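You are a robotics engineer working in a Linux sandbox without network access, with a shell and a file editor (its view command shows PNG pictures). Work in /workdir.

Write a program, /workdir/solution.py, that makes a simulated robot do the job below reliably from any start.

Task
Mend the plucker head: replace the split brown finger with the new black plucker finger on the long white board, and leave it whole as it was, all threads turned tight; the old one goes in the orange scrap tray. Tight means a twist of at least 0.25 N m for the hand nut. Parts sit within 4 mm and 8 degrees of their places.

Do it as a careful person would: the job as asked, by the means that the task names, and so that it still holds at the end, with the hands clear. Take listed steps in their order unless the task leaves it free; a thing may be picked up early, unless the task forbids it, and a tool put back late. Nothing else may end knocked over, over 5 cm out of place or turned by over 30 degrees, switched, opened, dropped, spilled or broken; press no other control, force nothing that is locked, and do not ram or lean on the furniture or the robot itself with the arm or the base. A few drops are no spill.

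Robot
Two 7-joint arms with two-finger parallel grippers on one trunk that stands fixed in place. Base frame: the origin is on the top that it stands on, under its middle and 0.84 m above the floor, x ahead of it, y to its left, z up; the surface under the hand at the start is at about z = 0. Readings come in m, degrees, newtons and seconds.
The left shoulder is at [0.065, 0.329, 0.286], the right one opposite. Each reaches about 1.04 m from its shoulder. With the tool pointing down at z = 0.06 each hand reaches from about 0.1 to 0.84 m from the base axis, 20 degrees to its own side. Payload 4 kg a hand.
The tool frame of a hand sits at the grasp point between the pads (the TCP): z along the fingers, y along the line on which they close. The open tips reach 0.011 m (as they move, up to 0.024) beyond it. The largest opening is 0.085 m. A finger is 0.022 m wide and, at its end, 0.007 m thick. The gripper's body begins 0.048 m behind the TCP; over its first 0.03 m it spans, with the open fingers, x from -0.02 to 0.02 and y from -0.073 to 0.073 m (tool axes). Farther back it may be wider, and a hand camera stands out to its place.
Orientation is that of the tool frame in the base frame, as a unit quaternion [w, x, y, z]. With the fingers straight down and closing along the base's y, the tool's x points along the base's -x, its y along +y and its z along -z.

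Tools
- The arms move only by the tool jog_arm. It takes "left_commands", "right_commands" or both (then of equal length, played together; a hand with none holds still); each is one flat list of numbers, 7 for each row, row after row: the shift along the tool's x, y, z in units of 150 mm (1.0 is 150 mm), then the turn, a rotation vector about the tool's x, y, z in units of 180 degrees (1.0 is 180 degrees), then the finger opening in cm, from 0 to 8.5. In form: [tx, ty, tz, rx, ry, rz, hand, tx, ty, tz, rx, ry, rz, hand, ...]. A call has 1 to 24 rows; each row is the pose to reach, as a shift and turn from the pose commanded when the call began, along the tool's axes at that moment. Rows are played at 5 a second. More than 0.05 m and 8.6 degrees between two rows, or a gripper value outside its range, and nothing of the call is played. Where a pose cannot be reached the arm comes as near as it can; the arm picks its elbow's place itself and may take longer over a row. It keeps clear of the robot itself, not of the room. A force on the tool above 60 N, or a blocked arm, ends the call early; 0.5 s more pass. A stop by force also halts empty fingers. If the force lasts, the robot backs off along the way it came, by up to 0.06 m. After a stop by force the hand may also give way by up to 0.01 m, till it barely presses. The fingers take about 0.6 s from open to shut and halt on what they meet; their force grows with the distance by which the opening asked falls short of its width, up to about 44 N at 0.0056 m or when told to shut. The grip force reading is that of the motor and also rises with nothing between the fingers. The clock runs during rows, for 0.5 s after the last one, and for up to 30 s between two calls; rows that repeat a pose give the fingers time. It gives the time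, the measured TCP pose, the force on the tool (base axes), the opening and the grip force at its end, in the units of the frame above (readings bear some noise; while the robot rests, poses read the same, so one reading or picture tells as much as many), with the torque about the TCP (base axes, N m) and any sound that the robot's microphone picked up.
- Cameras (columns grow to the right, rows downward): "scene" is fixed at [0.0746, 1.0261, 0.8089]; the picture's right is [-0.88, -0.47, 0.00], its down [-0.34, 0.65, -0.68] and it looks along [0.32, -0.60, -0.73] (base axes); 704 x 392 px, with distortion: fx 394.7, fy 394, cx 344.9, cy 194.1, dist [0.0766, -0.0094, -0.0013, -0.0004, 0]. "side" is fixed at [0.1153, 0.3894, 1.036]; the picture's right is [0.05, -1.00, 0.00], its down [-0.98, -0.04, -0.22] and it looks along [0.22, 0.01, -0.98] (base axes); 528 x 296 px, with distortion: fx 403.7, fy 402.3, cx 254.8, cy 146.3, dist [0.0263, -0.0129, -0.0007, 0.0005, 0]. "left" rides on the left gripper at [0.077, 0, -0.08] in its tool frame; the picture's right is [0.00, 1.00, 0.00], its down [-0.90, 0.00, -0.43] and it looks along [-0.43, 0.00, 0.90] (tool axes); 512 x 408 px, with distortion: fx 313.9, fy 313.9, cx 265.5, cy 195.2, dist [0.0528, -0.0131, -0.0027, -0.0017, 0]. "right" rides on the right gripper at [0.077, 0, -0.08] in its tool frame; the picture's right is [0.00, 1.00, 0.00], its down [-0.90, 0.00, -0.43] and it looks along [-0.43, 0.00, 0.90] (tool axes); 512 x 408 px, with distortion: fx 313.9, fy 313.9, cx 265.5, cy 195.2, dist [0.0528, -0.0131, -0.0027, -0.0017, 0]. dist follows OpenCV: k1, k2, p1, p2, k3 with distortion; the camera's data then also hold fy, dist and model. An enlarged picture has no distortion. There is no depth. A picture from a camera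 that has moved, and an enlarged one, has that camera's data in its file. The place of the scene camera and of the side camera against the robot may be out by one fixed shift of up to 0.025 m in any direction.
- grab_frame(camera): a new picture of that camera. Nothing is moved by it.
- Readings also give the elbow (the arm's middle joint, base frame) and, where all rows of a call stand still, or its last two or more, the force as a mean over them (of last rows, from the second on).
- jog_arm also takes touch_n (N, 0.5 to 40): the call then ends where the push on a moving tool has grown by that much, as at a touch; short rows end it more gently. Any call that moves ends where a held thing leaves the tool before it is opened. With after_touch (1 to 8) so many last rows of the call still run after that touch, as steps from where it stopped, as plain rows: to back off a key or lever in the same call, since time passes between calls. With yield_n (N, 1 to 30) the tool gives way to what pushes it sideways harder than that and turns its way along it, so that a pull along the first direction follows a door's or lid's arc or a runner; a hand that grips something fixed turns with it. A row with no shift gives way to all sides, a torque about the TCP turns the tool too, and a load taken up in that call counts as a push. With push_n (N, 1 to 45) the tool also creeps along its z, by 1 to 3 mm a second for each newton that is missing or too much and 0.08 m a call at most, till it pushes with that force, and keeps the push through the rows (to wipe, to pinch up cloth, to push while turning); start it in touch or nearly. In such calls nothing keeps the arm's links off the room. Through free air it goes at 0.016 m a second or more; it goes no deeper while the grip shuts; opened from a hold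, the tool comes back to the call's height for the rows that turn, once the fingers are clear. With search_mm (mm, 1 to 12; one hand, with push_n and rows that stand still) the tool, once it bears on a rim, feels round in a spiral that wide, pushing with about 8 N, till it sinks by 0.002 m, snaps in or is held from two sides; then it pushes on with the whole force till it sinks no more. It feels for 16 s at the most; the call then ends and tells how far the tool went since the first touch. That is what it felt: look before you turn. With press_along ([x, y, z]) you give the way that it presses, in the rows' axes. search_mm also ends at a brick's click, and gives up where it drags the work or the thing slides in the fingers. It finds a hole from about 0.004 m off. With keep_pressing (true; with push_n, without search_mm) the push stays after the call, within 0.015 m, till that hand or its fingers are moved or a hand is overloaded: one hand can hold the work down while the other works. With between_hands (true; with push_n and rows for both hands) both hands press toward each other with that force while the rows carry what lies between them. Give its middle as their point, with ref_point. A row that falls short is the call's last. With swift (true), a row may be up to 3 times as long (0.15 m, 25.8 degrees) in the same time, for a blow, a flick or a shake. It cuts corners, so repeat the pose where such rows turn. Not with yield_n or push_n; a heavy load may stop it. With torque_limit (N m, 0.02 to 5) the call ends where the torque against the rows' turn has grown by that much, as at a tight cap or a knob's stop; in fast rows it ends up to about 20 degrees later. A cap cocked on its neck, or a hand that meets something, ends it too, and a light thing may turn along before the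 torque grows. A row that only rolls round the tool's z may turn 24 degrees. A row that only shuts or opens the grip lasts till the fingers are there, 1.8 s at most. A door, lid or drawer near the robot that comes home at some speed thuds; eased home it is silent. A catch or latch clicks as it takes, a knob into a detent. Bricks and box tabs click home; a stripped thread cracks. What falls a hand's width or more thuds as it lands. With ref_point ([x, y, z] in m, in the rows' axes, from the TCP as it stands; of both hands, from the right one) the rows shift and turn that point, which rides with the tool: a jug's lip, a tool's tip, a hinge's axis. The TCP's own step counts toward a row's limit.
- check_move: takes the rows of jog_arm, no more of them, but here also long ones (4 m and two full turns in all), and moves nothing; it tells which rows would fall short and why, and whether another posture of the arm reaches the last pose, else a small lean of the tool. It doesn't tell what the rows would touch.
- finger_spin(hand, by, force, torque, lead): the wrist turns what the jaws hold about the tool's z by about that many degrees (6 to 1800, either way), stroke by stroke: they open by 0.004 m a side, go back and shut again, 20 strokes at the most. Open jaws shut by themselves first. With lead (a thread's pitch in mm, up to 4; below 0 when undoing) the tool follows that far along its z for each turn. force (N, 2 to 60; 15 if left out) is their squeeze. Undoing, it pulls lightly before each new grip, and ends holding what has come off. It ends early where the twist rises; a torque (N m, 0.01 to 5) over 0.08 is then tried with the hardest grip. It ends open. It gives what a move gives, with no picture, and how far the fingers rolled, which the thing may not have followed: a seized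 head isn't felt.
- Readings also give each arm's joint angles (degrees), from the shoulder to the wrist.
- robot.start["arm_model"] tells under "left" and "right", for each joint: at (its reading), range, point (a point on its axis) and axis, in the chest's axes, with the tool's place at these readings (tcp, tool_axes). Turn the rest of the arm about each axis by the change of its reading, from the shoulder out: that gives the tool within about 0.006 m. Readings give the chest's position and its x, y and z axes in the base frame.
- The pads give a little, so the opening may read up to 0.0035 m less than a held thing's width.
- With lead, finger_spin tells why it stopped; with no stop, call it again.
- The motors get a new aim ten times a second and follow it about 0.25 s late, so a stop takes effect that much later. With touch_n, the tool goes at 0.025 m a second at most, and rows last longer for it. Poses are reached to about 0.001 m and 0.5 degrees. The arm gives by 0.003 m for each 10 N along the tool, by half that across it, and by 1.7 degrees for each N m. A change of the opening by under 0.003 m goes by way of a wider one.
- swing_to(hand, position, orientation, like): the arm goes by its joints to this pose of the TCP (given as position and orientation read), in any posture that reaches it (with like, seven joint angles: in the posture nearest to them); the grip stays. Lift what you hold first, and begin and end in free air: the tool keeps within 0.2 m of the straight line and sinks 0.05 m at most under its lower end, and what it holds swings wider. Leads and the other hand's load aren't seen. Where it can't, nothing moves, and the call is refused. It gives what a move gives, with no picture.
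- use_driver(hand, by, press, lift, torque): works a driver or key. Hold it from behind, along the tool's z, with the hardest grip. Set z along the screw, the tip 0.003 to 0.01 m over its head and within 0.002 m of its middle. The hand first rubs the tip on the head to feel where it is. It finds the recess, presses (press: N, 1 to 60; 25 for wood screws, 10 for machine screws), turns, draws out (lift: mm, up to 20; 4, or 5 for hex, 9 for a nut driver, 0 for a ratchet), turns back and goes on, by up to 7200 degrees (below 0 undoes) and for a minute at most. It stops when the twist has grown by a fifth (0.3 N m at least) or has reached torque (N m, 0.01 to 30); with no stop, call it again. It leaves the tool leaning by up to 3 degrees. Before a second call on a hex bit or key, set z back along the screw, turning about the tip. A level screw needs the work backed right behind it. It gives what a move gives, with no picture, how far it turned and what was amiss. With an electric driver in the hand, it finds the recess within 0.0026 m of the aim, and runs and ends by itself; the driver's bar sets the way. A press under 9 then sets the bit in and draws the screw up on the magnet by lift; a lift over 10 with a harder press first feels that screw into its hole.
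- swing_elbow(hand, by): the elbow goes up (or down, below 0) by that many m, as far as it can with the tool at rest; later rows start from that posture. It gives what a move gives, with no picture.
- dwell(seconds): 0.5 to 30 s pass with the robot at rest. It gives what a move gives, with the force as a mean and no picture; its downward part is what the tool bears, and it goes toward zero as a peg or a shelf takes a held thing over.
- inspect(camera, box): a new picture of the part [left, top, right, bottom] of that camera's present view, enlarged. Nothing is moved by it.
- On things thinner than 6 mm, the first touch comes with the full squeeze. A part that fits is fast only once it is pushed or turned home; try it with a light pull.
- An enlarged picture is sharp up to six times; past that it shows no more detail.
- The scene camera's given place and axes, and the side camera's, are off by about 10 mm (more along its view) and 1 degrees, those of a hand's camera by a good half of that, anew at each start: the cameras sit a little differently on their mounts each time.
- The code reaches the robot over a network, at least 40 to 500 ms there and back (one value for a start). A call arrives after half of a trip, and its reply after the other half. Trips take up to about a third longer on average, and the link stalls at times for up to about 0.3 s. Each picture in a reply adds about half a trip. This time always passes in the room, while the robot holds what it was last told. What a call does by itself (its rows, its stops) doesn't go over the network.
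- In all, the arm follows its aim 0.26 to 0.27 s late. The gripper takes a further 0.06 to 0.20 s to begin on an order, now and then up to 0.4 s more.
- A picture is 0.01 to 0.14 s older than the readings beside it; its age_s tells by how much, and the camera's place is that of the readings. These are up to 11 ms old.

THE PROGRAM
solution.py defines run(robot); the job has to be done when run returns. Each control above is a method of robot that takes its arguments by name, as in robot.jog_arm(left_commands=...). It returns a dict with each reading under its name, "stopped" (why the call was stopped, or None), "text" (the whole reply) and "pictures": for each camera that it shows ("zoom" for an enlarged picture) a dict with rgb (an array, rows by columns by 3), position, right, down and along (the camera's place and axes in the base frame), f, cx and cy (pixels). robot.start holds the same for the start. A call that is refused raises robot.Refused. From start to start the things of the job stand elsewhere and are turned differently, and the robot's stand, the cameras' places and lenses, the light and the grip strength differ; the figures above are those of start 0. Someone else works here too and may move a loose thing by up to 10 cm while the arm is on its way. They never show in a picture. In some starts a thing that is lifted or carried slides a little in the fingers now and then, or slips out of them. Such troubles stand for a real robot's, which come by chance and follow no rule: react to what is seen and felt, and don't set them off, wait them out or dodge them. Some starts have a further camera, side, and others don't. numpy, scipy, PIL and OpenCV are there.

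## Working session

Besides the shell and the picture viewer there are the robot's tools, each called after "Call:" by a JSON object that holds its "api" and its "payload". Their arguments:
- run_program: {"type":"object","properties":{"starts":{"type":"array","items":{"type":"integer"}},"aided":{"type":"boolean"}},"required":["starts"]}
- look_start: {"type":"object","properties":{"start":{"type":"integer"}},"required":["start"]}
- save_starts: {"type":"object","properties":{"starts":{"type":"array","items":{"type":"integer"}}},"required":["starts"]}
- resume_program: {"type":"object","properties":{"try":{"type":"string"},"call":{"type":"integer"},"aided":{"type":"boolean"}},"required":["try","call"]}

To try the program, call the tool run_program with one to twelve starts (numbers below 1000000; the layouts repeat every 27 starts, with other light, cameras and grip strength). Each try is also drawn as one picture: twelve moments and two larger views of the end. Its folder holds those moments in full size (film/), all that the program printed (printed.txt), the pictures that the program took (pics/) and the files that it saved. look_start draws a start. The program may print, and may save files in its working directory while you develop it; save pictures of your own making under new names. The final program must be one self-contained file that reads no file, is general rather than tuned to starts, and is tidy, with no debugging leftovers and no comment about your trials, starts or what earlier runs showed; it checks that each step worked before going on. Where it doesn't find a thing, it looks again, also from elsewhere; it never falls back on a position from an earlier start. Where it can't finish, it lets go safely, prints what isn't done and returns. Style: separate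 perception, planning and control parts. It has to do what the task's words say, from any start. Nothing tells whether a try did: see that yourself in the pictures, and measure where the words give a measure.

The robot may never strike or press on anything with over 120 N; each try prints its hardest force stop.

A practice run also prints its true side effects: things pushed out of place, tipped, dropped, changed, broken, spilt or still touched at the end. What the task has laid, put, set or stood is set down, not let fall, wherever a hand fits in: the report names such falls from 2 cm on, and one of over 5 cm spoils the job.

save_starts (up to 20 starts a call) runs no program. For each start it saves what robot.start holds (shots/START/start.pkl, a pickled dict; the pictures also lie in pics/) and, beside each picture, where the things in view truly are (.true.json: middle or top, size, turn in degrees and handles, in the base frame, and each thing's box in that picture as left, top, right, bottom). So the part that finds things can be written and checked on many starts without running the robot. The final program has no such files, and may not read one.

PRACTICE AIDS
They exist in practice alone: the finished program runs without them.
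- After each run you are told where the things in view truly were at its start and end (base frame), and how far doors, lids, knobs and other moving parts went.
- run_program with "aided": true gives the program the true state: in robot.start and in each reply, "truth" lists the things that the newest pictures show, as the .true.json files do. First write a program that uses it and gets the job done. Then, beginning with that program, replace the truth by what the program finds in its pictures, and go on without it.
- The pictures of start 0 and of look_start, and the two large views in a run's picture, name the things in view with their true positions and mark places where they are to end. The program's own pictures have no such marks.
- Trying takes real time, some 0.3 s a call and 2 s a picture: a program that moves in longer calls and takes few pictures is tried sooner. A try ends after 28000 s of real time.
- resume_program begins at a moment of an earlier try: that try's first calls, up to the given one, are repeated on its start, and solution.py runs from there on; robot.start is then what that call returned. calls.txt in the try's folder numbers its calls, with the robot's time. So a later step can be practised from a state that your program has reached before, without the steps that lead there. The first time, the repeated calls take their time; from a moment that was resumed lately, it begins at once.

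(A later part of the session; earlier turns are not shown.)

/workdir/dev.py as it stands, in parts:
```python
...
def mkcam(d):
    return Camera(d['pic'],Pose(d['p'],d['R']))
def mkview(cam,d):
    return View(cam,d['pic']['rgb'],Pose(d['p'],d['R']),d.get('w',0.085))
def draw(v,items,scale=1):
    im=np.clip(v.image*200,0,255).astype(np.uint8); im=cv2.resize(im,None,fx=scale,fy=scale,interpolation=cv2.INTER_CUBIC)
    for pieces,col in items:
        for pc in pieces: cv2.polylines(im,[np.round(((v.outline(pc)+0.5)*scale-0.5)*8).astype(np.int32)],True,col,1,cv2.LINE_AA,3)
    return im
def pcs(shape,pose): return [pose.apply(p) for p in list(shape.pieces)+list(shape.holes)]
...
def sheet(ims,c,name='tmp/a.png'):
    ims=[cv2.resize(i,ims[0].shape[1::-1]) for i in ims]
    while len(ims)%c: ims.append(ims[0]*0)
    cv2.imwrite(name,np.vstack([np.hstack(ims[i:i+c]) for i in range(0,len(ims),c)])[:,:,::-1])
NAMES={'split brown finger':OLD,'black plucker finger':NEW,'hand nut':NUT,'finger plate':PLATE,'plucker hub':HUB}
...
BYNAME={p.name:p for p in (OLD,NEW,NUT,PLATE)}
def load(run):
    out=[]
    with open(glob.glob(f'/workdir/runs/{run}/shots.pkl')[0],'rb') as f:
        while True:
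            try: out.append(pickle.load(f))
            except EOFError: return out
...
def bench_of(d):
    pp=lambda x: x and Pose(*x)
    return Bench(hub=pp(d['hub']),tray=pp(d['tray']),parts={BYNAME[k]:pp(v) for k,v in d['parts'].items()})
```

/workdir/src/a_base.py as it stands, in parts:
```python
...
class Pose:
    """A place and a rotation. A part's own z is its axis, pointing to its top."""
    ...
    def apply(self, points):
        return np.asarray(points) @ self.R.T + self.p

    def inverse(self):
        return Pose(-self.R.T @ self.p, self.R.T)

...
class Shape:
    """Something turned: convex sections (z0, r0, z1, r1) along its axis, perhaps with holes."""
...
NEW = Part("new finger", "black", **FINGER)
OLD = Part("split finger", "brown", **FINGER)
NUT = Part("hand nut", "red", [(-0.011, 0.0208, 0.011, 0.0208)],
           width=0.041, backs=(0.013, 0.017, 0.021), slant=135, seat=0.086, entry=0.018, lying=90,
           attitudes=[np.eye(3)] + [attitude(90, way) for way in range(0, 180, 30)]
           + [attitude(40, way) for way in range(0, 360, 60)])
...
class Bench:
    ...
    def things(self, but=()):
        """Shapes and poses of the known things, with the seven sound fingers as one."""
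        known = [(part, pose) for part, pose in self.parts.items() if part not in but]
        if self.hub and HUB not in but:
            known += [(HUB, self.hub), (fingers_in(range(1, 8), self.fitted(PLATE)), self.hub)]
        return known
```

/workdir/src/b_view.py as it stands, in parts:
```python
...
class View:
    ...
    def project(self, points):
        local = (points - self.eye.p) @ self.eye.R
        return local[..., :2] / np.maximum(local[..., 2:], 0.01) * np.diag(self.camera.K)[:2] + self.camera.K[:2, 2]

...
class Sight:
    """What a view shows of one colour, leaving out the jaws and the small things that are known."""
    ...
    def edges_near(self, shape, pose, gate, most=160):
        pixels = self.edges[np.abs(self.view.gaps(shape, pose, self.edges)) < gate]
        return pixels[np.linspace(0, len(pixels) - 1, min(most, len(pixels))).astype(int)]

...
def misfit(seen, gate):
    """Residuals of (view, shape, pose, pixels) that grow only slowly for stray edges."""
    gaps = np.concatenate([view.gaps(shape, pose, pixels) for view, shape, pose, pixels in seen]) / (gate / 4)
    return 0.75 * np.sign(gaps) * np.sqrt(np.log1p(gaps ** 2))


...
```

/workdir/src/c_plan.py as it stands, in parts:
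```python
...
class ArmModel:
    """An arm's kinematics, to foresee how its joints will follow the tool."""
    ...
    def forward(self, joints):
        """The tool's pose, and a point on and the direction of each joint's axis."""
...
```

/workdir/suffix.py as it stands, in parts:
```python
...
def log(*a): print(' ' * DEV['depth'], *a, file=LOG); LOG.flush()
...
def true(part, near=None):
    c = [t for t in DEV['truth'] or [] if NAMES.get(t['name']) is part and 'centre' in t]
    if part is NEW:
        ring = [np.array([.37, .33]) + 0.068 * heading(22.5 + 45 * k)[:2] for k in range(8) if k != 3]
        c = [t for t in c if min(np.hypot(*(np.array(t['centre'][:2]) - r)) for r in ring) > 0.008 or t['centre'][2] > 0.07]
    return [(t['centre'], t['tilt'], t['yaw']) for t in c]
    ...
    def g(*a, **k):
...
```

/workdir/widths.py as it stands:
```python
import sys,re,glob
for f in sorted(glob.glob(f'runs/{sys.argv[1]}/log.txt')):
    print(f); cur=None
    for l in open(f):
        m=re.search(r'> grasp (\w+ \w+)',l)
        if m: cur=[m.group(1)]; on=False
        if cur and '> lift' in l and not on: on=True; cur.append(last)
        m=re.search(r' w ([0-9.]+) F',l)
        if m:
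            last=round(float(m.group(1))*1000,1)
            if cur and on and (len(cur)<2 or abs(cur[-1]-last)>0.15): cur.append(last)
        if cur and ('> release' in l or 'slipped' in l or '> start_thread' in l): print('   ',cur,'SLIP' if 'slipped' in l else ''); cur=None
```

```bash
cd /workdir && for s in 0 1 7 11 19 25; do echo == $s; cat runs/016_start$s/printed.txt | head -30; done; python3 widths.py '016*'; grep -n "blocked\|SETBACK" runs/016_start*/log.txt | cut -c1-260 | head -50
```

```text
== 0
Putting the hand nut aside.
Putting the finger plate aside.
Putting the split finger in its place.
Setback: stopped in row 8 (left hand): the arm was blocked (forearm on something outside); the commanded pose is now the measured one.
Putting the split finger in its place.
Putting the new finger in its place.
Setback: the new finger does not go in.
Putting the new finger in its place.
Putting the finger plate in its place.
Putting the hand nut in its place.
The plucker head is mended.
== 1
Putting the hand nut aside.
Putting the finger plate aside.
Putting the split finger in its place.
Setback: stopped in row 10 (left hand): the arm was blocked (forearm on something outside); the commanded pose is now the measured one.
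Putting the split finger in its place.
Setback: stopped in row 9 (left hand): the arm was blocked (forearm on something outside); the commanded pose is now the measured one.
Putting the split finger in its place.
Setback: stopped in row 9 (left hand): the arm was blocked (forearm on something outside); the commanded pose is now the measured one.
Putting the split finger in its place.
Setback: stopped in row 9 (left hand): the arm was blocked (forearm on something outside); the commanded pose is now the measured one.
ENOUGH
== 7
Putting the hand nut aside.
Putting the finger plate aside.
Putting the split finger in its place.
Setback: stopped in row 9 (left hand): the arm was blocked (forearm on something outside); the commanded pose is now the measured one.
Putting the split finger in its place.
Putting the new finger in its place.
Setback: the new finger slipped out of the jaws.
Putting the new finger in its place.
Setback: there is no way to take hold of the new finger.
Putting the new finger in its place.
Setback: there is no way to take hold of the new finger.
ENOUGH
== 11
Putting the hand nut aside.
Putting the finger plate aside.
Putting the split finger in its place.
Setback: stopped in row 9 (left hand): the arm was blocked (forearm on something outside); the commanded pose is now the measured one.
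Putting the split finger in its place.
Setback: stopped in row 9 (left hand): the arm was blocked (forearm on something outside); the commanded pose is now the measured one.
Putting the split finger in its place.
Setback: stopped in row 9 (left hand): the arm was blocked (forearm on something outside); the commanded pose is now the measured one.
Putting the split finger in its place.
Setback: stopped in row 9 (left hand): the arm was blocked (forearm on something outside); the commanded pose is now the measured one.
ENOUGH
== 19
Putting the hand nut aside.
Putting the finger plate aside.
Putting the split finger in its place.
Setback: stopped in row 8 (left hand): the arm was blocked (forearm on something outside); the commanded pose is now the measured one.
Putting the split finger in its place.
Setback: stopped in row 9 (left hand): the arm was blocked (forearm on something outside); the commanded pose is now the measured one.
Putting the split finger in its place.
Setback: stopped in row 9 (left hand): the arm was blocked (forearm on something outside); the commanded pose is now the measured one.
Putting the split finger in its place.
Setback: stopped in row 5 (left hand): the arm was blocked (forearm on something outside); the commanded pose is now the measured one.
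ENOUGH
== 25
Putting the hand nut aside.
Putting the finger plate aside.
Putting the split finger in its place.
Setback: stopped in row 9 (left hand): the arm was blocked (forearm on something outside); the commanded pose is now the measured one.
Putting the split finger in its place.
Setback: stopped in row 9 (left hand): the arm was blocked (forearm on something outside); the commanded pose is now the measured one.
Putting the split finger in its place.
Setback: stopped in row 9 (left hand): the arm was blocked (forearm on something outside); the commanded pose is now the measured one.
Putting the split finger in its place.
Setback: stopped in row 10 (left hand): the arm was blocked (forearm on something outside); the commanded pose is now the measured one.
ENOUGH
runs/016_start0/log.txt
    ['hand nut', 40.6] 
    ['finger plate', 34.0] 
    ['split finger', 17.3, 16.7] 
    ['split finger', 16.9, 13.2, 12.3] 
    ['new finger', 17.1, 15.9, 15.2, 14.7] 
    ['new finger', 17.3, 16.7] 
    ['finger plate', 34.3] 
    ['hand nut', 39.9] 
runs/016_start1/log.txt
    ['hand nut', 40.7] 
    ['finger plate', 33.6] 
    ['split finger', 16.8] 
    ['split finger', 16.7] 
    ['split finger', 17.3] 
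runs/016_start11/log.txt
    ['hand nut', 41.7] 
    ['finger plate', 33.7] 
    ['split finger', 17.0] 
    ['split finger', 17.0] 
    ['split finger', 17.0] 
runs/016_start19/log.txt
    ['hand nut', 40.5] 
    ['finger plate', 33.7] 
    ['split finger', 16.9] 
    ['split finger', 17.6] 
    ['split finger', 17.3] 
runs/016_start25/log.txt
    ['hand nut', 40.2] 
    ['finger plate', 33.5] 
    ['split finger', 16.8] 
    ['split finger', 17.1] 
    ['split finger', 17.0] 
runs/016_start7/log.txt
    ['hand nut', 41.1] 
    ['finger plate', 33.7] 
    ['split finger', 16.7, 16.4, 16.1] 
    ['split finger', 16.3] 
    ['new finger', 17.0, 14.0, 13.3, 0.0] SLIP
runs/016_start0/log.txt:201:    #123 jog_arm 8  t 397.2 [341.6 752.5  96.2  49.3  -0.7  88.8] w 0.0167 F [-0.4, -0.7, 0.0] J [  0  50  49 129 -24 -16 -37] stopped in row 8 (left hand): the arm was blocked (forearm on something outside); the comm
runs/016_start0/log.txt:202:    SETBACK stopped in row 8 (left hand): the arm was blocked (forearm on something outside); the commanded pose is now the measured one
runs/016_start0/log.txt:203:   SETBACK stopped in row 8 (left hand): the arm was blocked (forearm on something outside); the commanded pose is now the measured one
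runs/016_start0/log.txt:204:  SETBACK stopped in row 8 (left hand): the arm was blocked (forearm on something outside); the commanded pose is now the measured one
runs/016_start0/log.txt:389:   SETBACK the new finger does not go in
runs/016_start0/log.txt:390:  SETBACK the new finger does not go in
runs/016_start1/log.txt:200:    #122 jog_arm 10  t 377.3 [327.2 751.1  99.4  49.5   0.5 102.1] w 0.0168 F [0.4, -0.1, 0.0] J [ -1  49  48 131 -27 -18 -45] stopped in row 10 (left hand): the arm was blocked (forearm on something outside); the com
runs/016_start1/log.txt:201:    SETBACK stopped in row 10 (left hand): the arm was blocked (forearm on something outside); the commanded pose is now the measured one
runs/016_start1/log.txt:202:   SETBACK stopped in row 10 (left hand): the arm was blocked (forearm on something outside); the commanded pose is now the measured one
runs/016_start1/log.txt:203:  SETBACK stopped in row 10 (left hand): the arm was blocked (forearm on something outside); the commanded pose is now the measured one
runs/016_start1/log.txt:271:    #163 jog_arm 9  t 437.3 [337.1 755.7  99.2  50.9  -0.3  89.7] w 0.0167 F [0.8, -1.4, -0.6] J [ -1  50  48 130 -28 -19 -34] stopped in row 9 (left hand): the arm was blocked (forearm on something outside); the comm
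runs/016_start1/log.txt:272:    SETBACK stopped in row 9 (left hand): the arm was blocked (forearm on something outside); the commanded pose is now the measured one
runs/016_start1/log.txt:273:   SETBACK stopped in row 9 (left hand): the arm was blocked (forearm on something outside); the commanded pose is now the measured one
runs/016_start1/log.txt:274:  SETBACK stopped in row 9 (left hand): the arm was blocked (forearm on something outside); the commanded pose is now the measured one
runs/016_start1/log.txt:342:    #204 jog_arm 9  t 501.3 [334.9 760.3 104.6  50.9  -0.6  89.7] w 0.0173 F [-5.9, 2.2, 10.0] J [  0  50  50 130 -23 -18 -38] stopped in row 9 (left hand): the arm was blocked (forearm on something outside); the comm
runs/016_start1/log.txt:343:    SETBACK stopped in row 9 (left hand): the arm was blocked (forearm on something outside); the commanded pose is now the measured one
runs/016_start1/log.txt:344:   SETBACK stopped in row 9 (left hand): the arm was blocked (forearm on something outside); the commanded pose is now the measured one
runs/016_start1/log.txt:345:  SETBACK stopped in row 9 (left hand): the arm was blocked (forearm on something outside); the commanded pose is now the measured one
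runs/016_start1/log.txt:415:    #247 jog_arm 9  t 562.8 [334.4 755.2  97.4  52.3  -1.2  89.7] w 0.0172 F [-2.8, 2.5, 0.9] J [ -2  51  46 132 -30 -23 -33] stopped in row 9 (left hand): the arm was blocked (forearm on something outside); the comm
runs/016_start1/log.txt:416:    SETBACK stopped in row 9 (left hand): the arm was blocked (forearm on something outside); the commanded pose is now the measured one
runs/016_start1/log.txt:417:   SETBACK stopped in row 9 (left hand): the arm was blocked (forearm on something outside); the commanded pose is now the measured one
runs/016_start1/log.txt:418:  SETBACK stopped in row 9 (left hand): the arm was blocked (forearm on something outside); the commanded pose is now the measured one
runs/016_start11/log.txt:204:    #126 jog_arm 9  t 407.3 [335.  756.5 104.6  49.8   0.5  88.8] w 0.017 F [-2.7, 2.6, 2.0] J [  1  50  52 129 -22 -15 -38] stopped in row 9 (left hand): the arm was blocked (forearm on something outside); the comm
runs/016_start11/log.txt:205:    SETBACK stopped in row 9 (left hand): the arm was blocked (forearm on something outside); the commanded pose is now the measured one
runs/016_start11/log.txt:206:   SETBACK stopped in row 9 (left hand): the arm was blocked (forearm on something outside); the commanded pose is now the measured one
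runs/016_start11/log.txt:207:  SETBACK stopped in row 9 (left hand): the arm was blocked (forearm on something outside); the commanded pose is now the measured one
runs/016_start11/log.txt:278:    #170 jog_arm 9  t 480.4 [338.9 756.9  99.9  51.2  -1.   89.6] w 0.017 F [-2.8, 2.6, 1.5] J [ -1  50  48 130 -27 -20 -34] stopped in row 9 (left hand): the arm was blocked (forearm on something outside); the comm
runs/016_start11/log.txt:279:    SETBACK stopped in row 9 (left hand): the arm was blocked (forearm on something outside); the commanded pose is now the measured one
runs/016_start11/log.txt:280:   SETBACK stopped in row 9 (left hand): the arm was blocked (forearm on something outside); the commanded pose is now the measured one
runs/016_start11/log.txt:281:  SETBACK stopped in row 9 (left hand): the arm was blocked (forearm on something outside); the commanded pose is now the measured one
runs/016_start11/log.txt:347:    #209 jog_arm 9  t 538.9 [331.9 758.9 110.   50.3   0.9  89.6] w 0.017 F [-3.0, 4.1, 4.0] J [  2  50  53 129 -21 -14 -39] stopped in row 9 (left hand): the arm was blocked (forearm on something outside); the comm
runs/016_start11/log.txt:348:    SETBACK stopped in row 9 (left hand): the arm was blocked (forearm on something outside); the commanded pose is now the measured one
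runs/016_start11/log.txt:349:   SETBACK stopped in row 9 (left hand): the arm was blocked (forearm on something outside); the commanded pose is now the measured one
runs/016_start11/log.txt:350:  SETBACK stopped in row 9 (left hand): the arm was blocked (forearm on something outside); the commanded pose is now the measured one
runs/016_start11/log.txt:417:    #249 jog_arm 9  t 608.1 [332.2 762.8 103.6  52.6  -0.7  91.6] w 0.0176 F [-3.8, 0.3, 2.4] J [ -2  50  47 131 -29 -22 -35] stopped in row 9 (left hand): the arm was blocked (forearm on something outside); the comm
runs/016_start11/log.txt:418:    SETBACK stopped in row 9 (left hand): the arm was blocked (forearm on something outside); the commanded pose is now the measured one
runs/016_start11/log.txt:419:   SETBACK stopped in row 9 (left hand): the arm was blocked (forearm on something outside); the commanded pose is now the measured one
runs/016_start11/log.txt:420:  SETBACK stopped in row 9 (left hand): the arm was blocked (forearm on something outside); the commanded pose is now the measured one
runs/016_start19/log.txt:198:    #120 jog_arm 8  t 388.7 [337.7 755.5  97.9  50.2  -1.2  89.3] w 0.0169 F [-3.2, 3.9, 3.6] J [ -1  50  49 130 -22 -19 -39] stopped in row 8 (left hand): the arm was blocked (forearm on something outside); the comm
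runs/016_start19/log.txt:199:    SETBACK stopped in row 8 (left hand): the arm was blocked (forearm on something outside); the commanded pose is now the measured one
runs/016_start19/log.txt:200:   SETBACK stopped in row 8 (left hand): the arm was blocked (forearm on something outside); the commanded pose is now the measured one
runs/016_start19/log.txt:201:  SETBACK stopped in row 8 (left hand): the arm was blocked (forearm on something outside); the commanded pose is now the measured one
runs/016_start19/log.txt:268:    #160 jog_arm 9  t 449.9 [341.8 755.6  95.   50.   -1.1  88.8] w 0.0176 F [2.1, -0.7, -2.9] J [ -1  50  48 130 -26 -18 -35] stopped in row 9 (left hand): the arm was blocked (forearm on something outside); the comm
runs/016_start19/log.txt:269:    SETBACK stopped in row 9 (left hand): the arm was blocked (forearm on something outside); the commanded pose is now the measured one
runs/016_start19/log.txt:270:   SETBACK stopped in row 9 (left hand): the arm was blocked (forearm on something outside); the commanded pose is now the measured one
runs/016_start19/log.txt:271:  SETBACK stopped in row 9 (left hand): the arm was blocked (forearm on something outside); the commanded pose is now the measured one
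runs/016_start19/log.txt:341:    #203 jog_arm 9  t 511.8 [331.7 761.8 105.   50.5   0.2  89.9] w 0.0173 F [-3.0, 2.7, 4.2] J [  0  50  51 130 -22 -16 -39] stopped in row 9 (left hand): the arm was blocked (forearm on something outside); the comm
runs/016_start19/log.txt:342:    SETBACK stopped in row 9 (left hand): the arm was blocked (forearm on something outside); the commanded pose is now the measured one
runs/016_start19/log.txt:343:   SETBACK stopped in row 9 (left hand): the arm was blocked (forearm on something outside); the commanded pose is now the measured one
runs/016_start19/log.txt:344:  SETBACK stopped in row 9 (left hand): the arm was blocked (forearm on something outside); the commanded pose is now the measured one
```

```bash
cd /workdir && cat > tmp/elb.py <<'EOF'
exec(open('dev.py').read())
import re
d=pickle.load(open('shots/0/start.pkl','rb')); m=ArmModel(d,'left')
print(m.range.T); 
rows=[]
for f in sorted(glob.glob('runs/01[56]_start*/log.txt')):
    for l in open(f):
        k=re.search(r'#(\d+) (jog_arm|swing_to).* J \[([^\]]+)\](.*)',l)
        if k and int(k.group(1))>1:
            j=np.array(k.group(3).split(),float); t,P,A=m.forward(j)
            rows.append(np.r_[P[3],P[5],'blocked' in k.group(4)])
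rows=np.array(rows); b=rows[:,6]>0
print('blocked'); print((rows[b,:6]*1000).round()[::3])
ok=rows[~b]; i=np.argsort(-ok[:,0]); print('ok'); print((ok[i[:400:10],:6]*1000).round())
EOF
python3 tmp/elb.py
```

```text
[[-175. -126. -175.    2. -175. -117. -175.]
 [ 175.  126.  175.  145.  175.  117.  175.]]
blocked
[[386. 338. 552. 340. 518. 299.]
 [386. 338. 552. 334. 518. 300.]
 [385. 343. 552. 334. 517. 295.]
 [385. 343. 552. 332. 520. 298.]
 [386. 377. 547. 338. 508. 266.]
 [390. 349. 547. 326. 519. 290.]]
ok
[[387. 371. 547. 337. 510. 270.]
 [344. 294. 594. 334. 518. 374.]
 [270.  52. 522. 374. 334. 430.]
 [265. 232. 639. 362.  88. 377.]
 [263.  42. 516. 369. 333. 462.]
 [258. 231. 643. 352.  93. 377.]
 [257. 228. 643. 348.  88. 377.]
 [255. 258. 651. 372.  68. 429.]
 [251. 231. 647. 328.  97. 373.]
 [245. 234. 651. 327.  98. 379.]
 [240. 211. 647. 263. 110. 351.]
 [237. 134. 614. 306. 427. 523.]
 [233. 376. 667. 352. 426. 380.]
 [229. 401. 664. 204. 684. 529.]
 [226. 298. 671. 301. 184. 388.]
 [225. 608. 555. 369. 331. 526.]
 [224. 397. 668. 200. 686. 547.]
 [224. 396. 668. 203. 683. 540.]
 [224. 396. 668. 208. 682. 538.]
 [223. 399. 668. 202. 685. 538.]
 [223. 399. 668. 207. 684. 536.]
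 [221. 281. 671. 376.  69. 498.]
 [218. 226. 661. 252. 102. 375.]
 [218. 335. 676. 370. 329. 401.]
 [218. 394. 671. 204. 681. 543.]
 [216. 397. 671. 198. 683. 543.]
 [215. 322. 677. 319. 226. 396.]
 [215. 233. 665. 252. 110. 378.]
 [215. 233. 665. 255. 100. 383.]
 [213. 230. 665. 254.  99. 382.]
 [212. 389. 674. 201. 678. 549.]
 [211. 392. 674. 200. 679. 547.]
 [210. 394. 674. 203. 680. 543.]
 [209. 464. 656. 312. 734. 534.]
 [207. 466. 656. 315. 734. 532.]
 [207. 432. 667. 333. 550. 404.]
 [205. 434. 667. 332. 551. 404.]
 [203. 254. 674. 249.  99. 405.]
 [201. 363. 681. 358. 422. 415.]
 [200. 235. 671. 209. 128. 376.]]
```

View /workdir/start0/pics/000_scene.png

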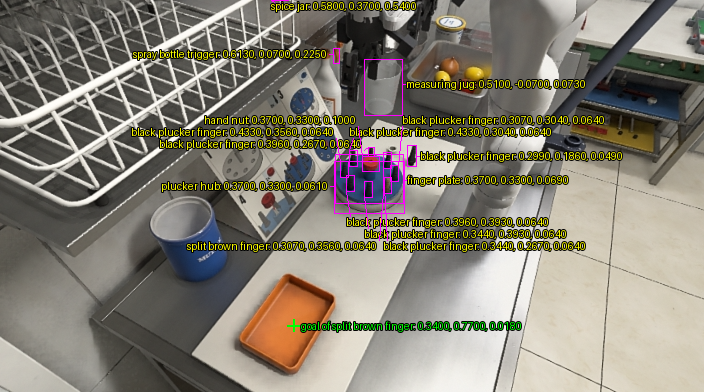

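```bash
cd /workdir && ls runs/016_start7 runs/016_start7/film | head -40; cat > tmp/g1.py <<'EOF'
exec(open('dev.py').read())
cases=[]
for run in sorted(glob.glob('runs/01[56]_start*')):
    run=run[5:]; S=load(run)
    for d in S:
        if d['load'] and d['truth']:
            part=BYNAME[d['load']]
            c=[t for t in d['truth'] if NAMES.get(t['name']) is part and 'centre' in t]
            if not c: continue
            tool=Pose(d['p'],d['R']); g=Pose(*d['grip']); t=min(c,key=lambda t:np.linalg.norm(t['centre']-(tool@g).p))
            if np.linalg.norm(t['centre']-(tool@g).p)>0.045: continue
            cases.append(dict(run=run,n=d['n'],d=d,t=t,pic0=S[0]))
            print(run,d['n'],part.name,'w',d['w'],'true in tool',tool.inverse().apply(t['centre'])*1000,'tilt',t['tilt'],'grip',g.p*1000,round((tool@g).tilt),'tooltilt',round(180-tool.tilt))
pickle.dump(cases,open('tmp/held.pkl','wb'))
print(cases[0]['t'])
EOF
python3 tmp/g1.py
```

```text
runs/016_start7:
calls.txt
film
film.png
log.txt
pics
printed.txt
shots.pkl
solution.py

runs/016_start7/film:
00_0s.png
01_18s.png
02_39s.png
03_56s.png
04_68s.png
05_281s.png
06_313s.png
07_368s.png
08_415s.png
09_462s.png
10_545s.png
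11_578s.png
016_start0 14 hand nut w 0.0406 true in tool [ 0.03  0.17 13.7 ] tilt 0 grip [-0.36  0.   13.33] 1 tooltilt 0
016_start0 24 finger plate w 0.034 true in tool [-0.92 -0.19 17.7 ] tilt 0 grip [-0.41  0.   17.53] 0 tooltilt 0
016_start0 30 split finger w 0.0173 true in tool [-0.2  -0.31 20.3 ] tilt 0 grip [-0.38  0.   19.53] 0 tooltilt 0
016_start0 31 split finger w 0.0167 true in tool [-1.3   0.08 20.63] tilt 8 grip [-5.83 -0.02 26.31] 11 tooltilt 8
016_start0 41 split finger w 0.0132 true in tool [ 1.37  0.31 46.91] tilt 1 grip [-0.28  0.   20.05] 0 tooltilt 0
016_start0 42 split finger w 0.0132 true in tool [ 1.55  0.64 46.35] tilt 8 grip [ 6.33  0.16 22.82] 16 tooltilt 8
016_start0 50 new finger w 0.0158 true in tool [ 0.88  0.46 26.  ] tilt 1 grip [ 0.53  0.   20.  ] 0 tooltilt 0
016_start0 51 new finger w 0.0147 true in tool [ 1.06 -0.07 34.29] tilt 3 grip [-1.21 -0.17 24.45] 0 tooltilt 3
016_start0 52 new finger w 0.0147 true in tool [ 1.86 -0.56 33.49] tilt 17 grip [-4.32 -0.69 28.52] 0 tooltilt 24
016_start0 53 new finger w 0.0147 true in tool [ 2.93 -0.68 33.17] tilt 3 grip [-0.88 -0.9  35.49] 0 tooltilt 9
016_start0 54 new finger w 0.0147 true in tool [ 0.94  0.3  33.19] tilt 32 grip [-5.54 -0.25 37.94] 1 tooltilt 30
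016_start0 55 new finger w 0.0147 true in tool [ 1.32 -0.18 33.86] tilt 1 grip [-3.93  0.27 40.18] 0 tooltilt 2
016_start0 56 new finger w 0.0147 true in tool [ 2.11  0.13 33.36] tilt 5 grip [-3.47  0.34 39.12] 0 tooltilt 2
016_start0 66 new finger w 0.0173 true in tool [-0.26 -0.18 18.5 ] tilt 0 grip [ 0.04  0.   20.56] 0 tooltilt 0
016_start0 67 new finger w 0.0173 true in tool [ 0.62  0.66 19.59] tilt 2 grip [-4.88  0.03 24.29] 0 tooltilt 2
016_start0 73 finger plate w 0.0343 true in tool [-1.07 -0.32 18.3 ] tilt 0 grip [-0.21  0.   17.01] 0 tooltilt 0
016_start0 74 finger plate w 0.0343 true in tool [-1.41  0.07 17.81] tilt 1 grip [-2.19  0.05 17.05] 0 tooltilt 0
016_start0 80 hand nut w 0.0399 true in tool [ 0.92 -0.16 15.2 ] tilt 1 grip [ 0.35  0.   13.52] 0 tooltilt 0
016_start0 81 hand nut w 0.0399 true in tool [ 1.28 -0.02 14.46] tilt 8 grip [-5.42 -0.04 18.17] 0 tooltilt 8
016_start1 14 hand nut w 0.0407 true in tool [-0.57 -0.46 15.7 ] tilt 1 grip [-0.39  0.   13.91] 0 tooltilt 0
016_start1 24 finger plate w 0.0336 true in tool [ 0.4  -0.29 19.2 ] tilt 0 grip [ 0.44  0.   17.71] 0 tooltilt 0
016_start1 30 split finger w 0.0168 true in tool [ 0.47 -0.36 21.8 ] tilt 1 grip [ 0.31  0.   21.01] 0 tooltilt 0
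016_start1 31 split finger w 0.0168 true in tool [ 1.01 -0.03 21.74] tilt 8 grip [-2.82  0.12 26.14] 9 tooltilt 8
016_start1 41 split finger w 0.0167 true in tool [ 0.91 -0.28 18.5 ] tilt 0 grip [ 0.26  0.   19.5 ] 0 tooltilt 0
016_start1 42 split finger w 0.0167 true in tool [ 0.17 -0.02 19.11] tilt 8 grip [-3.98  0.11 23.93] 10 tooltilt 8
016_start1 52 split finger w 0.0173 true in tool [ 0.18 -0.29 18.4 ] tilt 0 grip [ 0.07  0.   20.08] 0 tooltilt 0
016_start1 53 split finger w 0.0173 true in tool [ 1.41 -0.13 18.86] tilt 8 grip [-3.5   0.15 23.39] 9 tooltilt 8
016_start1 63 split finger w 0.0172 true in tool [-0.11  0.61 20.5 ] tilt 2 grip [-0.65  0.   20.61] 0 tooltilt 0
016_start1 64 split finger w 0.0172 true in tool [-0.59  0.16 20.84] tilt 8 grip [-4.71  0.17 25.52] 10 tooltilt 8
016_start11 14 hand nut w 0.0417 true in tool [ 0.39  0.45 15.6 ] tilt 0 grip [ 0.04  0.   12.93] 1 tooltilt 1
016_start11 24 finger plate w 0.0337 true in tool [-0.47  0.3  18.6 ] tilt 0 grip [ 0.22  0.   16.73] 0 tooltilt 0
016_start11 30 split finger w 0.017 true in tool [ 1.06 -0.   21.89] tilt 1 grip [ 0.37  0.   19.83] 0 tooltilt 0
016_start11 31 split finger w 0.017 true in tool [ 0.08  0.03 21.13] tilt 8 grip [-2.48  0.14 24.47] 9 tooltilt 8
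016_start11 41 split finger w 0.017 true in tool [ 1.1   0.06 20.8 ] tilt 1 grip [ 0.03  0.   20.17] 0 tooltilt 0
016_start11 42 split finger w 0.017 true in tool [ 0.6   0.58 20.58] tilt 8 grip [-3.47  0.13 24.08] 10 tooltilt 8
016_start11 52 split finger w 0.017 true in tool [-0.01 -0.06 20.6 ] tilt 1 grip [-0.4   0.   19.74] 0 tooltilt 0
016_start11 53 split finger w 0.017 true in tool [ 0.1 -0.3 20.4] tilt 8 grip [-3.4   0.09 23.32] 9 tooltilt 8
016_start11 63 split finger w 0.0176 true in tool [ 0.68  0.25 18.6 ] tilt 1 grip [ 0.14  0.   20.02] 0 tooltilt 0
016_start11 64 split finger w 0.0176 true in tool [ 0.92  0.54 18.69] tilt 8 grip [-2.89  0.22 21.66] 10 tooltilt 8
016_start19 14 hand nut w 0.0405 true in tool [-0.28 -0.34 14.4 ] tilt 1 grip [-0.61  0.   13.36] 0 tooltilt 1
016_start19 24 finger plate w 0.0337 true in tool [-1.26 -0.   18.69] tilt 0 grip [-0.83  0.   17.46] 0 tooltilt 0
016_start19 30 split finger w 0.0169 true in tool [-1.25 -0.02 21.1 ] tilt 1 grip [-0.57  0.   20.26] 0 tooltilt 0
016_start19 31 split finger w 0.0169 true in tool [-1.04  0.07 21.77] tilt 8 grip [-6.5   0.26 26.94] 12 tooltilt 8
016_start19 41 split finger w 0.0176 true in tool [ 0.82 -0.44 18.4 ] tilt 0 grip [ 0.23  0.   19.56] 0 tooltilt 0
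016_start19 42 split finger w 0.0176 true in tool [ 0.31 -0.14 18.52] tilt 8 grip [-3.87  0.32 22.49] 10 tooltilt 8
016_start19 52 split finger w 0.0173 true in tool [ 0.42 -0.44 18.2 ] tilt 1 grip [ 0.1   0.   20.29] 0 tooltilt 0
016_start19 53 split finger w 0.0173 true in tool [ 0.11 -0.08 18.99] tilt 8 grip [-4.36  0.31 23.15] 10 tooltilt 8
016_start19 63 split finger w 0.0175 true in tool [ 0.57  0.1  18.1 ] tilt 1 grip [-0.08  0.   20.01] 0 tooltilt 0
016_start19 64 split finger w 0.0175 true in tool [ 0.26 -0.09 18.31] tilt 8 grip [-4.05  0.36 22.37] 10 tooltilt 8
016_start25 14 hand nut w 0.0402 true in tool [-0.37 -0.17 17.9 ] tilt 1 grip [-0.17  0.   13.2 ] 1 tooltilt 1
016_start25 24 finger plate w 0.0335 true in tool [ 0.25 -0.01 18.4 ] tilt 0 grip [ 0.08  0.   17.19] 0 tooltilt 0
016_start25 30 split finger w 0.0168 true in tool [-0.62 -0.09 20.9 ] tilt 0 grip [-0.48  0.   19.49] 0 tooltilt 0
016_start25 31 split finger w 0.0168 true in tool [ 0.32  0.15 21.33] tilt 8 grip [-4.17  0.29 24.28] 9 tooltilt 8
016_start25 41 split finger w 0.0171 true in tool [ 1.84 -0.17 20.5 ] tilt 1 grip [ 0.35  0.   20.15] 0 tooltilt 0
016_start25 42 split finger w 0.0171 true in tool [ 1.4   0.34 19.57] tilt 8 grip [-3.06  0.27 23.49] 10 tooltilt 8
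016_start25 52 split finger w 0.017 true in tool [ 0.42  0.35 21.  ] tilt 1 grip [-0.33  0.   20.44] 0 tooltilt 0
016_start25 53 split finger w 0.017 true in tool [ 1.27  0.21 20.76] tilt 8 grip [-3.92  0.33 24.09] 10 tooltilt 8
016_start25 63 split finger w 0.0171 true in tool [ 0.47  0.42 19.8 ] tilt 1 grip [-0.41  0.   21.01] 0 tooltilt 0
016_start25 64 split finger w 0.0171 true in tool [ 0.58 -0.13 19.98] tilt 8 grip [-4.13  0.24 23.23] 10 tooltilt 8
016_start7 14 hand nut w 0.0411 true in tool [ 0.08 -0.08 13.8 ] tilt 1 grip [ 1.07  0.   12.68] 1 tooltilt 0
016_start7 24 finger plate w 0.0337 true in tool [-0.38  0.28 18.8 ] tilt 0 grip [-0.06  0.   17.28] 0 tooltilt 0
016_start7 30 split finger w 0.0167 true in tool [-0.97  0.12 21.4 ] tilt 0 grip [-0.46  0.   19.58] 0 tooltilt 0
016_start7 31 split finger w 0.0167 true in tool [-0.77  0.12 21.6 ] tilt 8 grip [-3.65 -0.22 24.89] 9 tooltilt 8
016_start7 41 split finger w 0.0163 true in tool [ 0.76 -0.27 23.6 ] tilt 1 grip [ 0.34  0.   23.71] 0 tooltilt 0
016_start7 42 split finger w 0.0163 true in tool [ 0.18 -0.18 22.95] tilt 8 grip [-2.13 -0.21 26.8 ] 9 tooltilt 8
016_start7 50 new finger w 0.0133 true in tool [ 7.53 -0.34 46.84] tilt 0 grip [ 1.67  0.   20.27] 0 tooltilt 15
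016_start7 51 new finger w 0.0133 true in tool [-12.71  -2.03  45.16] tilt 45 grip [ 1.67  0.   20.27] 0 tooltilt 15
{'name': 'hand nut', 'centre': [0.37, 0.329, 0.138], 'size': [0.042, 0.04, 0.022], 'yaw': -14.0, 'tilt': 0, 'foot_top_z': [0.127, 0.149]}
```

```bash
cd /workdir && cat > tmp/g2.py <<'EOF'
exec(open('dev.py').read())
cases=pickle.load(open('tmp/held.pkl','rb'))
sel=[('016_start1',30),('016_start0',66),('016_start0',51),('016_start0',41),('016_start7',50),('016_start1',14),('016_start0',80),('016_start25',14)]
ims=[]
for c in cases:
    if (c['run'],c['n']) in sel:
        d=c['d']; cam=mkcam(c['pic0']); cam.mount=Pose(*d['mount']); v=mkview(cam,d); part=BYNAME[d['load']]
        pose=Pose(np.array(c['t']['centre']))
        im=draw(v,[(pcs(part,pose),(0,255,0))],3); u=v.project(pose.p)*3
        x,y=int(u[0]),int(u[1]); im=np.pad(im,((300,300),(300,300),(0,0)))[y+50:y+550,x+100:x+500]
        im=np.ascontiguousarray((255*(im/255.)**0.6).astype(np.uint8))
        cv2.putText(im,f"{c['run']} {c['n']}",(4,14),0,0.5,(255,0,255),1); ims.append(im)
sheet(ims,4)
EOF
python3 tmp/g2.py
```

```text
(no output)
```

View /workdir/tmp/a.png

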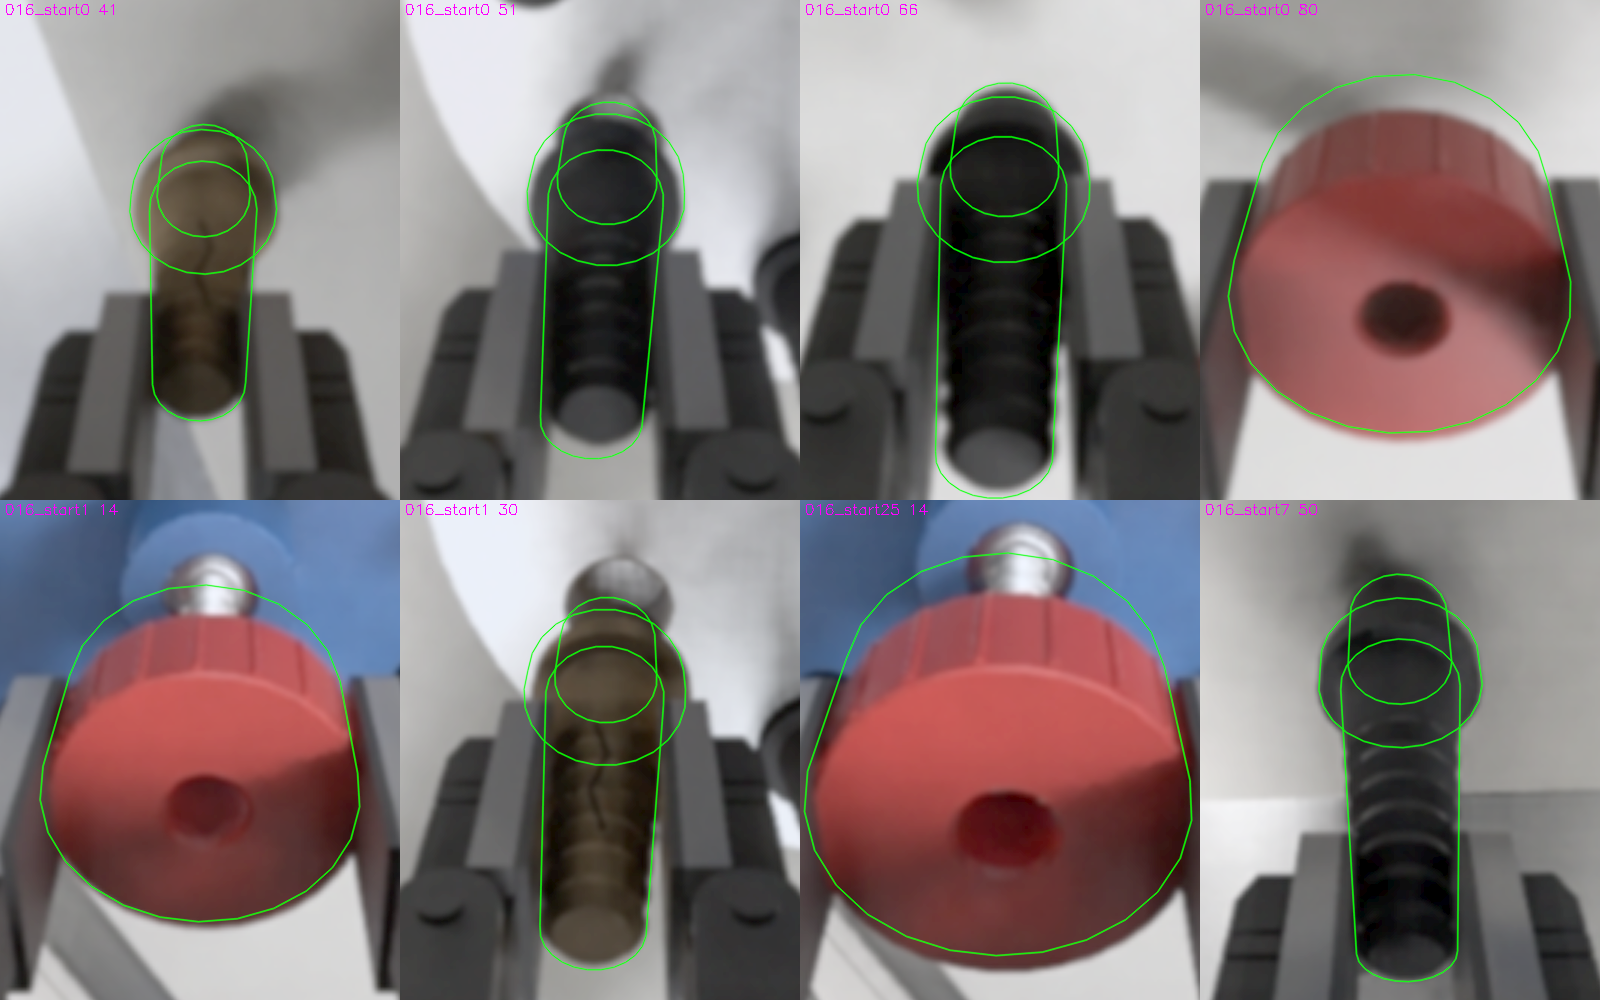

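```bash
cd /workdir && cat > tmp/g3.py <<'EOF'
exec(open('dev.py').read())
cases=pickle.load(open('tmp/held.pkl','rb'))
def prep(names):
    out=[]
    for c in cases:
        d=c['d']; part=BYNAME[d['load']]
        if part in names and c['t']['tilt']<2:
            cam=mkcam(c['pic0']); cam.mount=Pose(*d['mount']); v=mkview(cam,d); pose=Pose(np.array(c['t']['centre']))
            s=Sight(v,part.colour,bench_of(d).things(but=[part])); out.append((v,pose,s))
    return out
def fit(data,mk,x0):
    x=np.array(x0,float)
    for gate in (12,8,5):
        sh=mk(x); E=[s.edges_near(sh,p,gate) for v,p,s in data]
        x=least_squares(lambda x:(lambda sh:misfit([(v,sh,p,e) for (v,p,s),e in zip(data,E)],gate*2))(mk(x)),x,diff_step=1e-2,max_nfev=15).x
        print(gate,x)
fit(prep([NUT]),lambda x:Shape('n','red',[(x[0]/1e3,x[1]/1e3,x[2]/1e3,x[1]/1e3)]),[-4,20.5,11])
for p in (OLD,NEW):
    fit(prep([p]),lambda x:Shape('n','red',[(-0.035,x[0]/1e3,-0.021,x[0]/1e3),(-0.021,x[1]/1e3,-0.015,x[1]/1e3),(-0.015,0.0095,x[3]/1e3,x[2]/1e3)]),[8.5,12.5,5.5,35])
EOF
python3 tmp/g3.py; grep -l "upside" -r old tmp 2>/dev/null | head; python3 - <<'EOF'
import json,glob
t=json.load(open(glob.glob('/workdir/shots/0/pics/*side.true.json')[0] if glob.glob('/workdir/shots/0/pics/*side.true.json') else glob.glob('/workdir/shots/0/**/*.true.json',recursive=True)[0]))
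for x in (t if isinstance(t,list) else t['things']): print(x)
EOF
```

```text
12 [-3.76 20.44 12.48]
8 [-3.66 20.46 12.46]
5 [-3.66 20.46 12.46]
12 [ 7.77 11.92  4.17 36.74]
8 [ 7.73 12.    4.31 36.62]
5 [ 7.66 12.11  4.45 36.51]
12 [ 8.19 12.28  5.6  34.66]
8 [ 7.95 12.31  5.58 34.68]
5 [ 7.65 12.36  5.54 34.74]
{'name': 'black plucker finger', 'centre': [0.396, 0.267, 0.064], 'size': [0.026, 0.026, 0.07], 'yaw': -90.0, 'tilt': 0, 'foot_top_z': [0.029, 0.099], 'box': [312, 121, 321, 132]}
{'name': 'black plucker finger', 'centre': [0.433, 0.304, 0.064], 'size': [0.026, 0.026, 0.07], 'yaw': -90.0, 'tilt': 0, 'foot_top_z': [0.029, 0.099], 'box': [298, 107, 306, 118]}
{'name': 'black plucker finger', 'centre': [0.433, 0.356, 0.064], 'size': [0.026, 0.026, 0.07], 'yaw': -90.0, 'tilt': 0, 'foot_top_z': [0.029, 0.099], 'box': [278, 106, 286, 117]}
{'name': 'black plucker finger', 'centre': [0.396, 0.393, 0.064], 'size': [0.026, 0.026, 0.07], 'yaw': -90.0, 'tilt': 0, 'foot_top_z': [0.029, 0.099], 'box': [262, 126, 271, 131]}
{'name': 'black plucker finger', 'centre': [0.344, 0.393, 0.064], 'size': [0.026, 0.026, 0.07], 'yaw': -90.0, 'tilt': 0, 'foot_top_z': [0.029, 0.099], 'box': [261, 141, 270, 151]}
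{'name': 'black plucker finger', 'centre': [0.299, 0.186, 0.049], 'size': [0.026, 0.026, 0.07], 'yaw': -97.0, 'tilt': 0, 'foot_top_z': [0.014, 0.084], 'box': [342, 163, 355, 174]}
{'name': 'black plucker finger', 'centre': [0.307, 0.304, 0.064], 'size': [0.026, 0.026, 0.07], 'yaw': -90.0, 'tilt': 0, 'foot_top_z': [0.029, 0.099], 'box': [297, 157, 305, 167]}
{'name': 'black plucker finger', 'centre': [0.344, 0.267, 0.064], 'size': [0.026, 0.026, 0.07], 'yaw': -90.0, 'tilt': 0, 'foot_top_z': [0.029, 0.099], 'box': [312, 142, 321, 153]}
{'name': 'finger plate', 'centre': [0.37, 0.33, 0.069], 'size': [0.184, 0.184, 0.04], 'yaw': -90.0, 'tilt': 0, 'foot_top_z': [0.049, 0.089], 'box': [254, 103, 328, 174]}
{'name': 'hand nut', 'centre': [0.37, 0.33, 0.1], 'size': [0.042, 0.04, 0.022], 'yaw': -90.0, 'tilt': 0, 'foot_top_z': [0.089, 0.111], 'box': [284, 123, 302, 141]}
{'name': 'split brown finger', 'centre': [0.307, 0.356, 0.064], 'size': [0.026, 0.026, 0.07], 'yaw': -90.0, 'tilt': 0, 'foot_top_z': [0.029, 0.099], 'box': [276, 156, 284, 166]}
{'name': 'plucker scrap', 'top': [0.34, 0.77, 0.018], 'size': [0.164, 0.124], 'yaw': -90.0}
{'name': 'spice jar', 'centre': [0.58, 0.37, 0.54], 'size': [0.043, 0.043, 0.1], 'yaw': -90.0, 'tilt': 0, 'foot_top_z': [0.49, 0.59]}
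{'name': 'spray bottle trigger', 'centre': [0.613, 0.07, 0.225], 'handles': [[0.606, 0.07, 0.22]], 'moves': 'turns', 'axis': [0.0, -1.0, 0.0], 'pivot': [0.617, 0.07, 0.248], 'now': -0.0, 'shut_open': [0.0, 20.0]}
{'name': 'measuring jug', 'centre': [0.51, -0.07, 0.073], 'size': [0.173, 0.12, 0.145], 'yaw': -90.0, 'tilt': 0, 'foot_top_z': [0.0, 0.145], 'handles': [[0.51, -0.15, 0.08]], 'box': [416, 52, 472, 115]}
{'name': 'plucker hub', 'centre': [0.37, 0.33, 0.061], 'size': [0.19, 0.19, 0.093], 'yaw': -90.0, 'tilt': 0, 'foot_top_z': [0.014, 0.107], 'box': [253, 117, 329, 178]}
```

```bash
cd /workdir && grep -il "left the tool\|slipped" runs/*/printed.txt runs/*/calls.txt runs/*/log.txt 2>/dev/null; grep -n "'tilt': 1[678][0-9]\|, 1[78][0-9], " runs/*/printed.txt | cut -c1-200 | head; ls runs
```

```text
runs/010_start2/printed.txt
runs/010_start5/printed.txt
runs/012_start4/printed.txt
runs/016_start7/printed.txt
runs/012_start4/log.txt
runs/016_start7/log.txt
003_start0
004_start0
005_start0
006_start0
007_start0
008_start0
009_start1
009_start5
010_start0
010_start1
010_start13
010_start2
010_start3
010_start5
010_start7
010_start9
011_start0
012_start0
012_start15
012_start23
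012_start4
012_start6
012_start8
013_start15
015_start0
015_start1
015_start11
015_start19
015_start25
015_start7
016_start0
016_start1
016_start11
016_start19
016_start25
016_start7
```

```bash
cd /workdir && for r in 010_start2 010_start5 012_start4; do echo == $r; ls runs/$r runs/$r/pics | head -60 | tr '\n' ' '; echo; grep -n -i -B3 -A3 "left the tool\|slipped" runs/$r/printed.txt | cut -c1-260 | head -30; done
```

```text
== 010_start2
runs/010_start2: calls.txt film.png out.pkl printed.txt solution.py 
5-## shut t 25.9 w 0.0178 ([0.3, 0.182, 0.049], 'tilt', 3, 'yaw', 40.0, 'rel', array([ 0.3, -0.1, 15.6])) None 
6-## lift t 27.1 w 0.0178 ([0.299, 0.182, 0.08], 'tilt', 3, 'yaw', 40.0, 'rel', array([-0.1, -0.9, 15.4])) None 
7-## lift2 t 28.8 w 0.0054 ([0.293, 0.157, 0.046], 'tilt', 41, 'yaw', 43.0, 'rel', array([  8.2,  23.5, 109.5])) None 
8:## carry t 29.9 w 0.0 ([0.289, 0.135, 0.025], 'tilt', 98, 'yaw', -25.0, 'rel', array([ 16.7,  44.1, 129.9])) stopped in row 2 (left hand): the held thing left the tool; the commanded pose is now the measured one stopped in row 2 (left hand): the held thing l
9-## carry t 34.4 w 0.0 ([0.289, 0.135, 0.025], 'tilt', 98, 'yaw', -25.0, 'rel', array([-64.5, -41.9, 130.3])) None 
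10-## carry t 37.2 w 0.0 ([0.289, 0.135, 0.025], 'tilt', 98, 'yaw', -25.0, 'rel', array([-365.1,  -39.1,  130.2])) None 
11-## carry t 40.6 w 0.0 ([0.289, 0.135, 0.025], 'tilt', 98, 'yaw', -25.0, 'rel', array([-65. , -42.7, 128.6])) None 
== 010_start5
runs/010_start5: calls.txt film.png out.pkl printed.txt solution.py 
7-## lift2 t 26.7 w 0.0172 ([0.427, 0.089, 0.135], 'tilt', 1, 'yaw', -128.0, 'rel', array([ 0.7,  0.7, 19.5])) None 
8-## carry t 30.8 w 0.0172 ([0.388, 0.45, 0.064], 'tilt', 0, 'yaw', -77.0, 'rel', array([-72.1,  57.8,  76.3])) None 
9-## carry t 33.3 w 0.0167 ([0.388, 0.45, 0.064], 'tilt', 0, 'yaw', -77.0, 'rel', array([220.4,  55.3, 149.9])) None 
10:## carry t 35.9 w 0.0 ([0.388, 0.45, 0.064], 'tilt', 0, 'yaw', -77.0, 'rel', array([-62.9,  60.8,  77.6])) stopped in row 8 (left hand): the held thing left the tool; the commanded pose is now the measured one stopped in row 8 (left hand): the held thing le
11-## carry t 39.1 w 0.0 ([0.388, 0.45, 0.064], 'tilt', 0, 'yaw', -77.0, 'rel', array([221. ,  58.9, 149.1])) None 
== 012_start4
runs/012_start4: calls.txt film film.png log.txt out.pkl pics printed.txt solution.py  runs/012_start4/pics: 000_left.json 000_left.png 000_right.json 000_right.png 000_scene.json 000_scene.png 000_side.json 000_side.png 004_left.json 004_left.png 006_left.json 006_left.png 008_left.json 008_left.png 021_left.json 021_left.png 022_zoom.json 022_zoom.png 
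1:HALT stopped in row 1 (left hand): the held thing left the tool; the commanded pose is now the measured onels: cannot access 'runs/010_start2/pics': No such file or directory
ls: cannot access 'runs/010_start5/pics': No such file or directory
```

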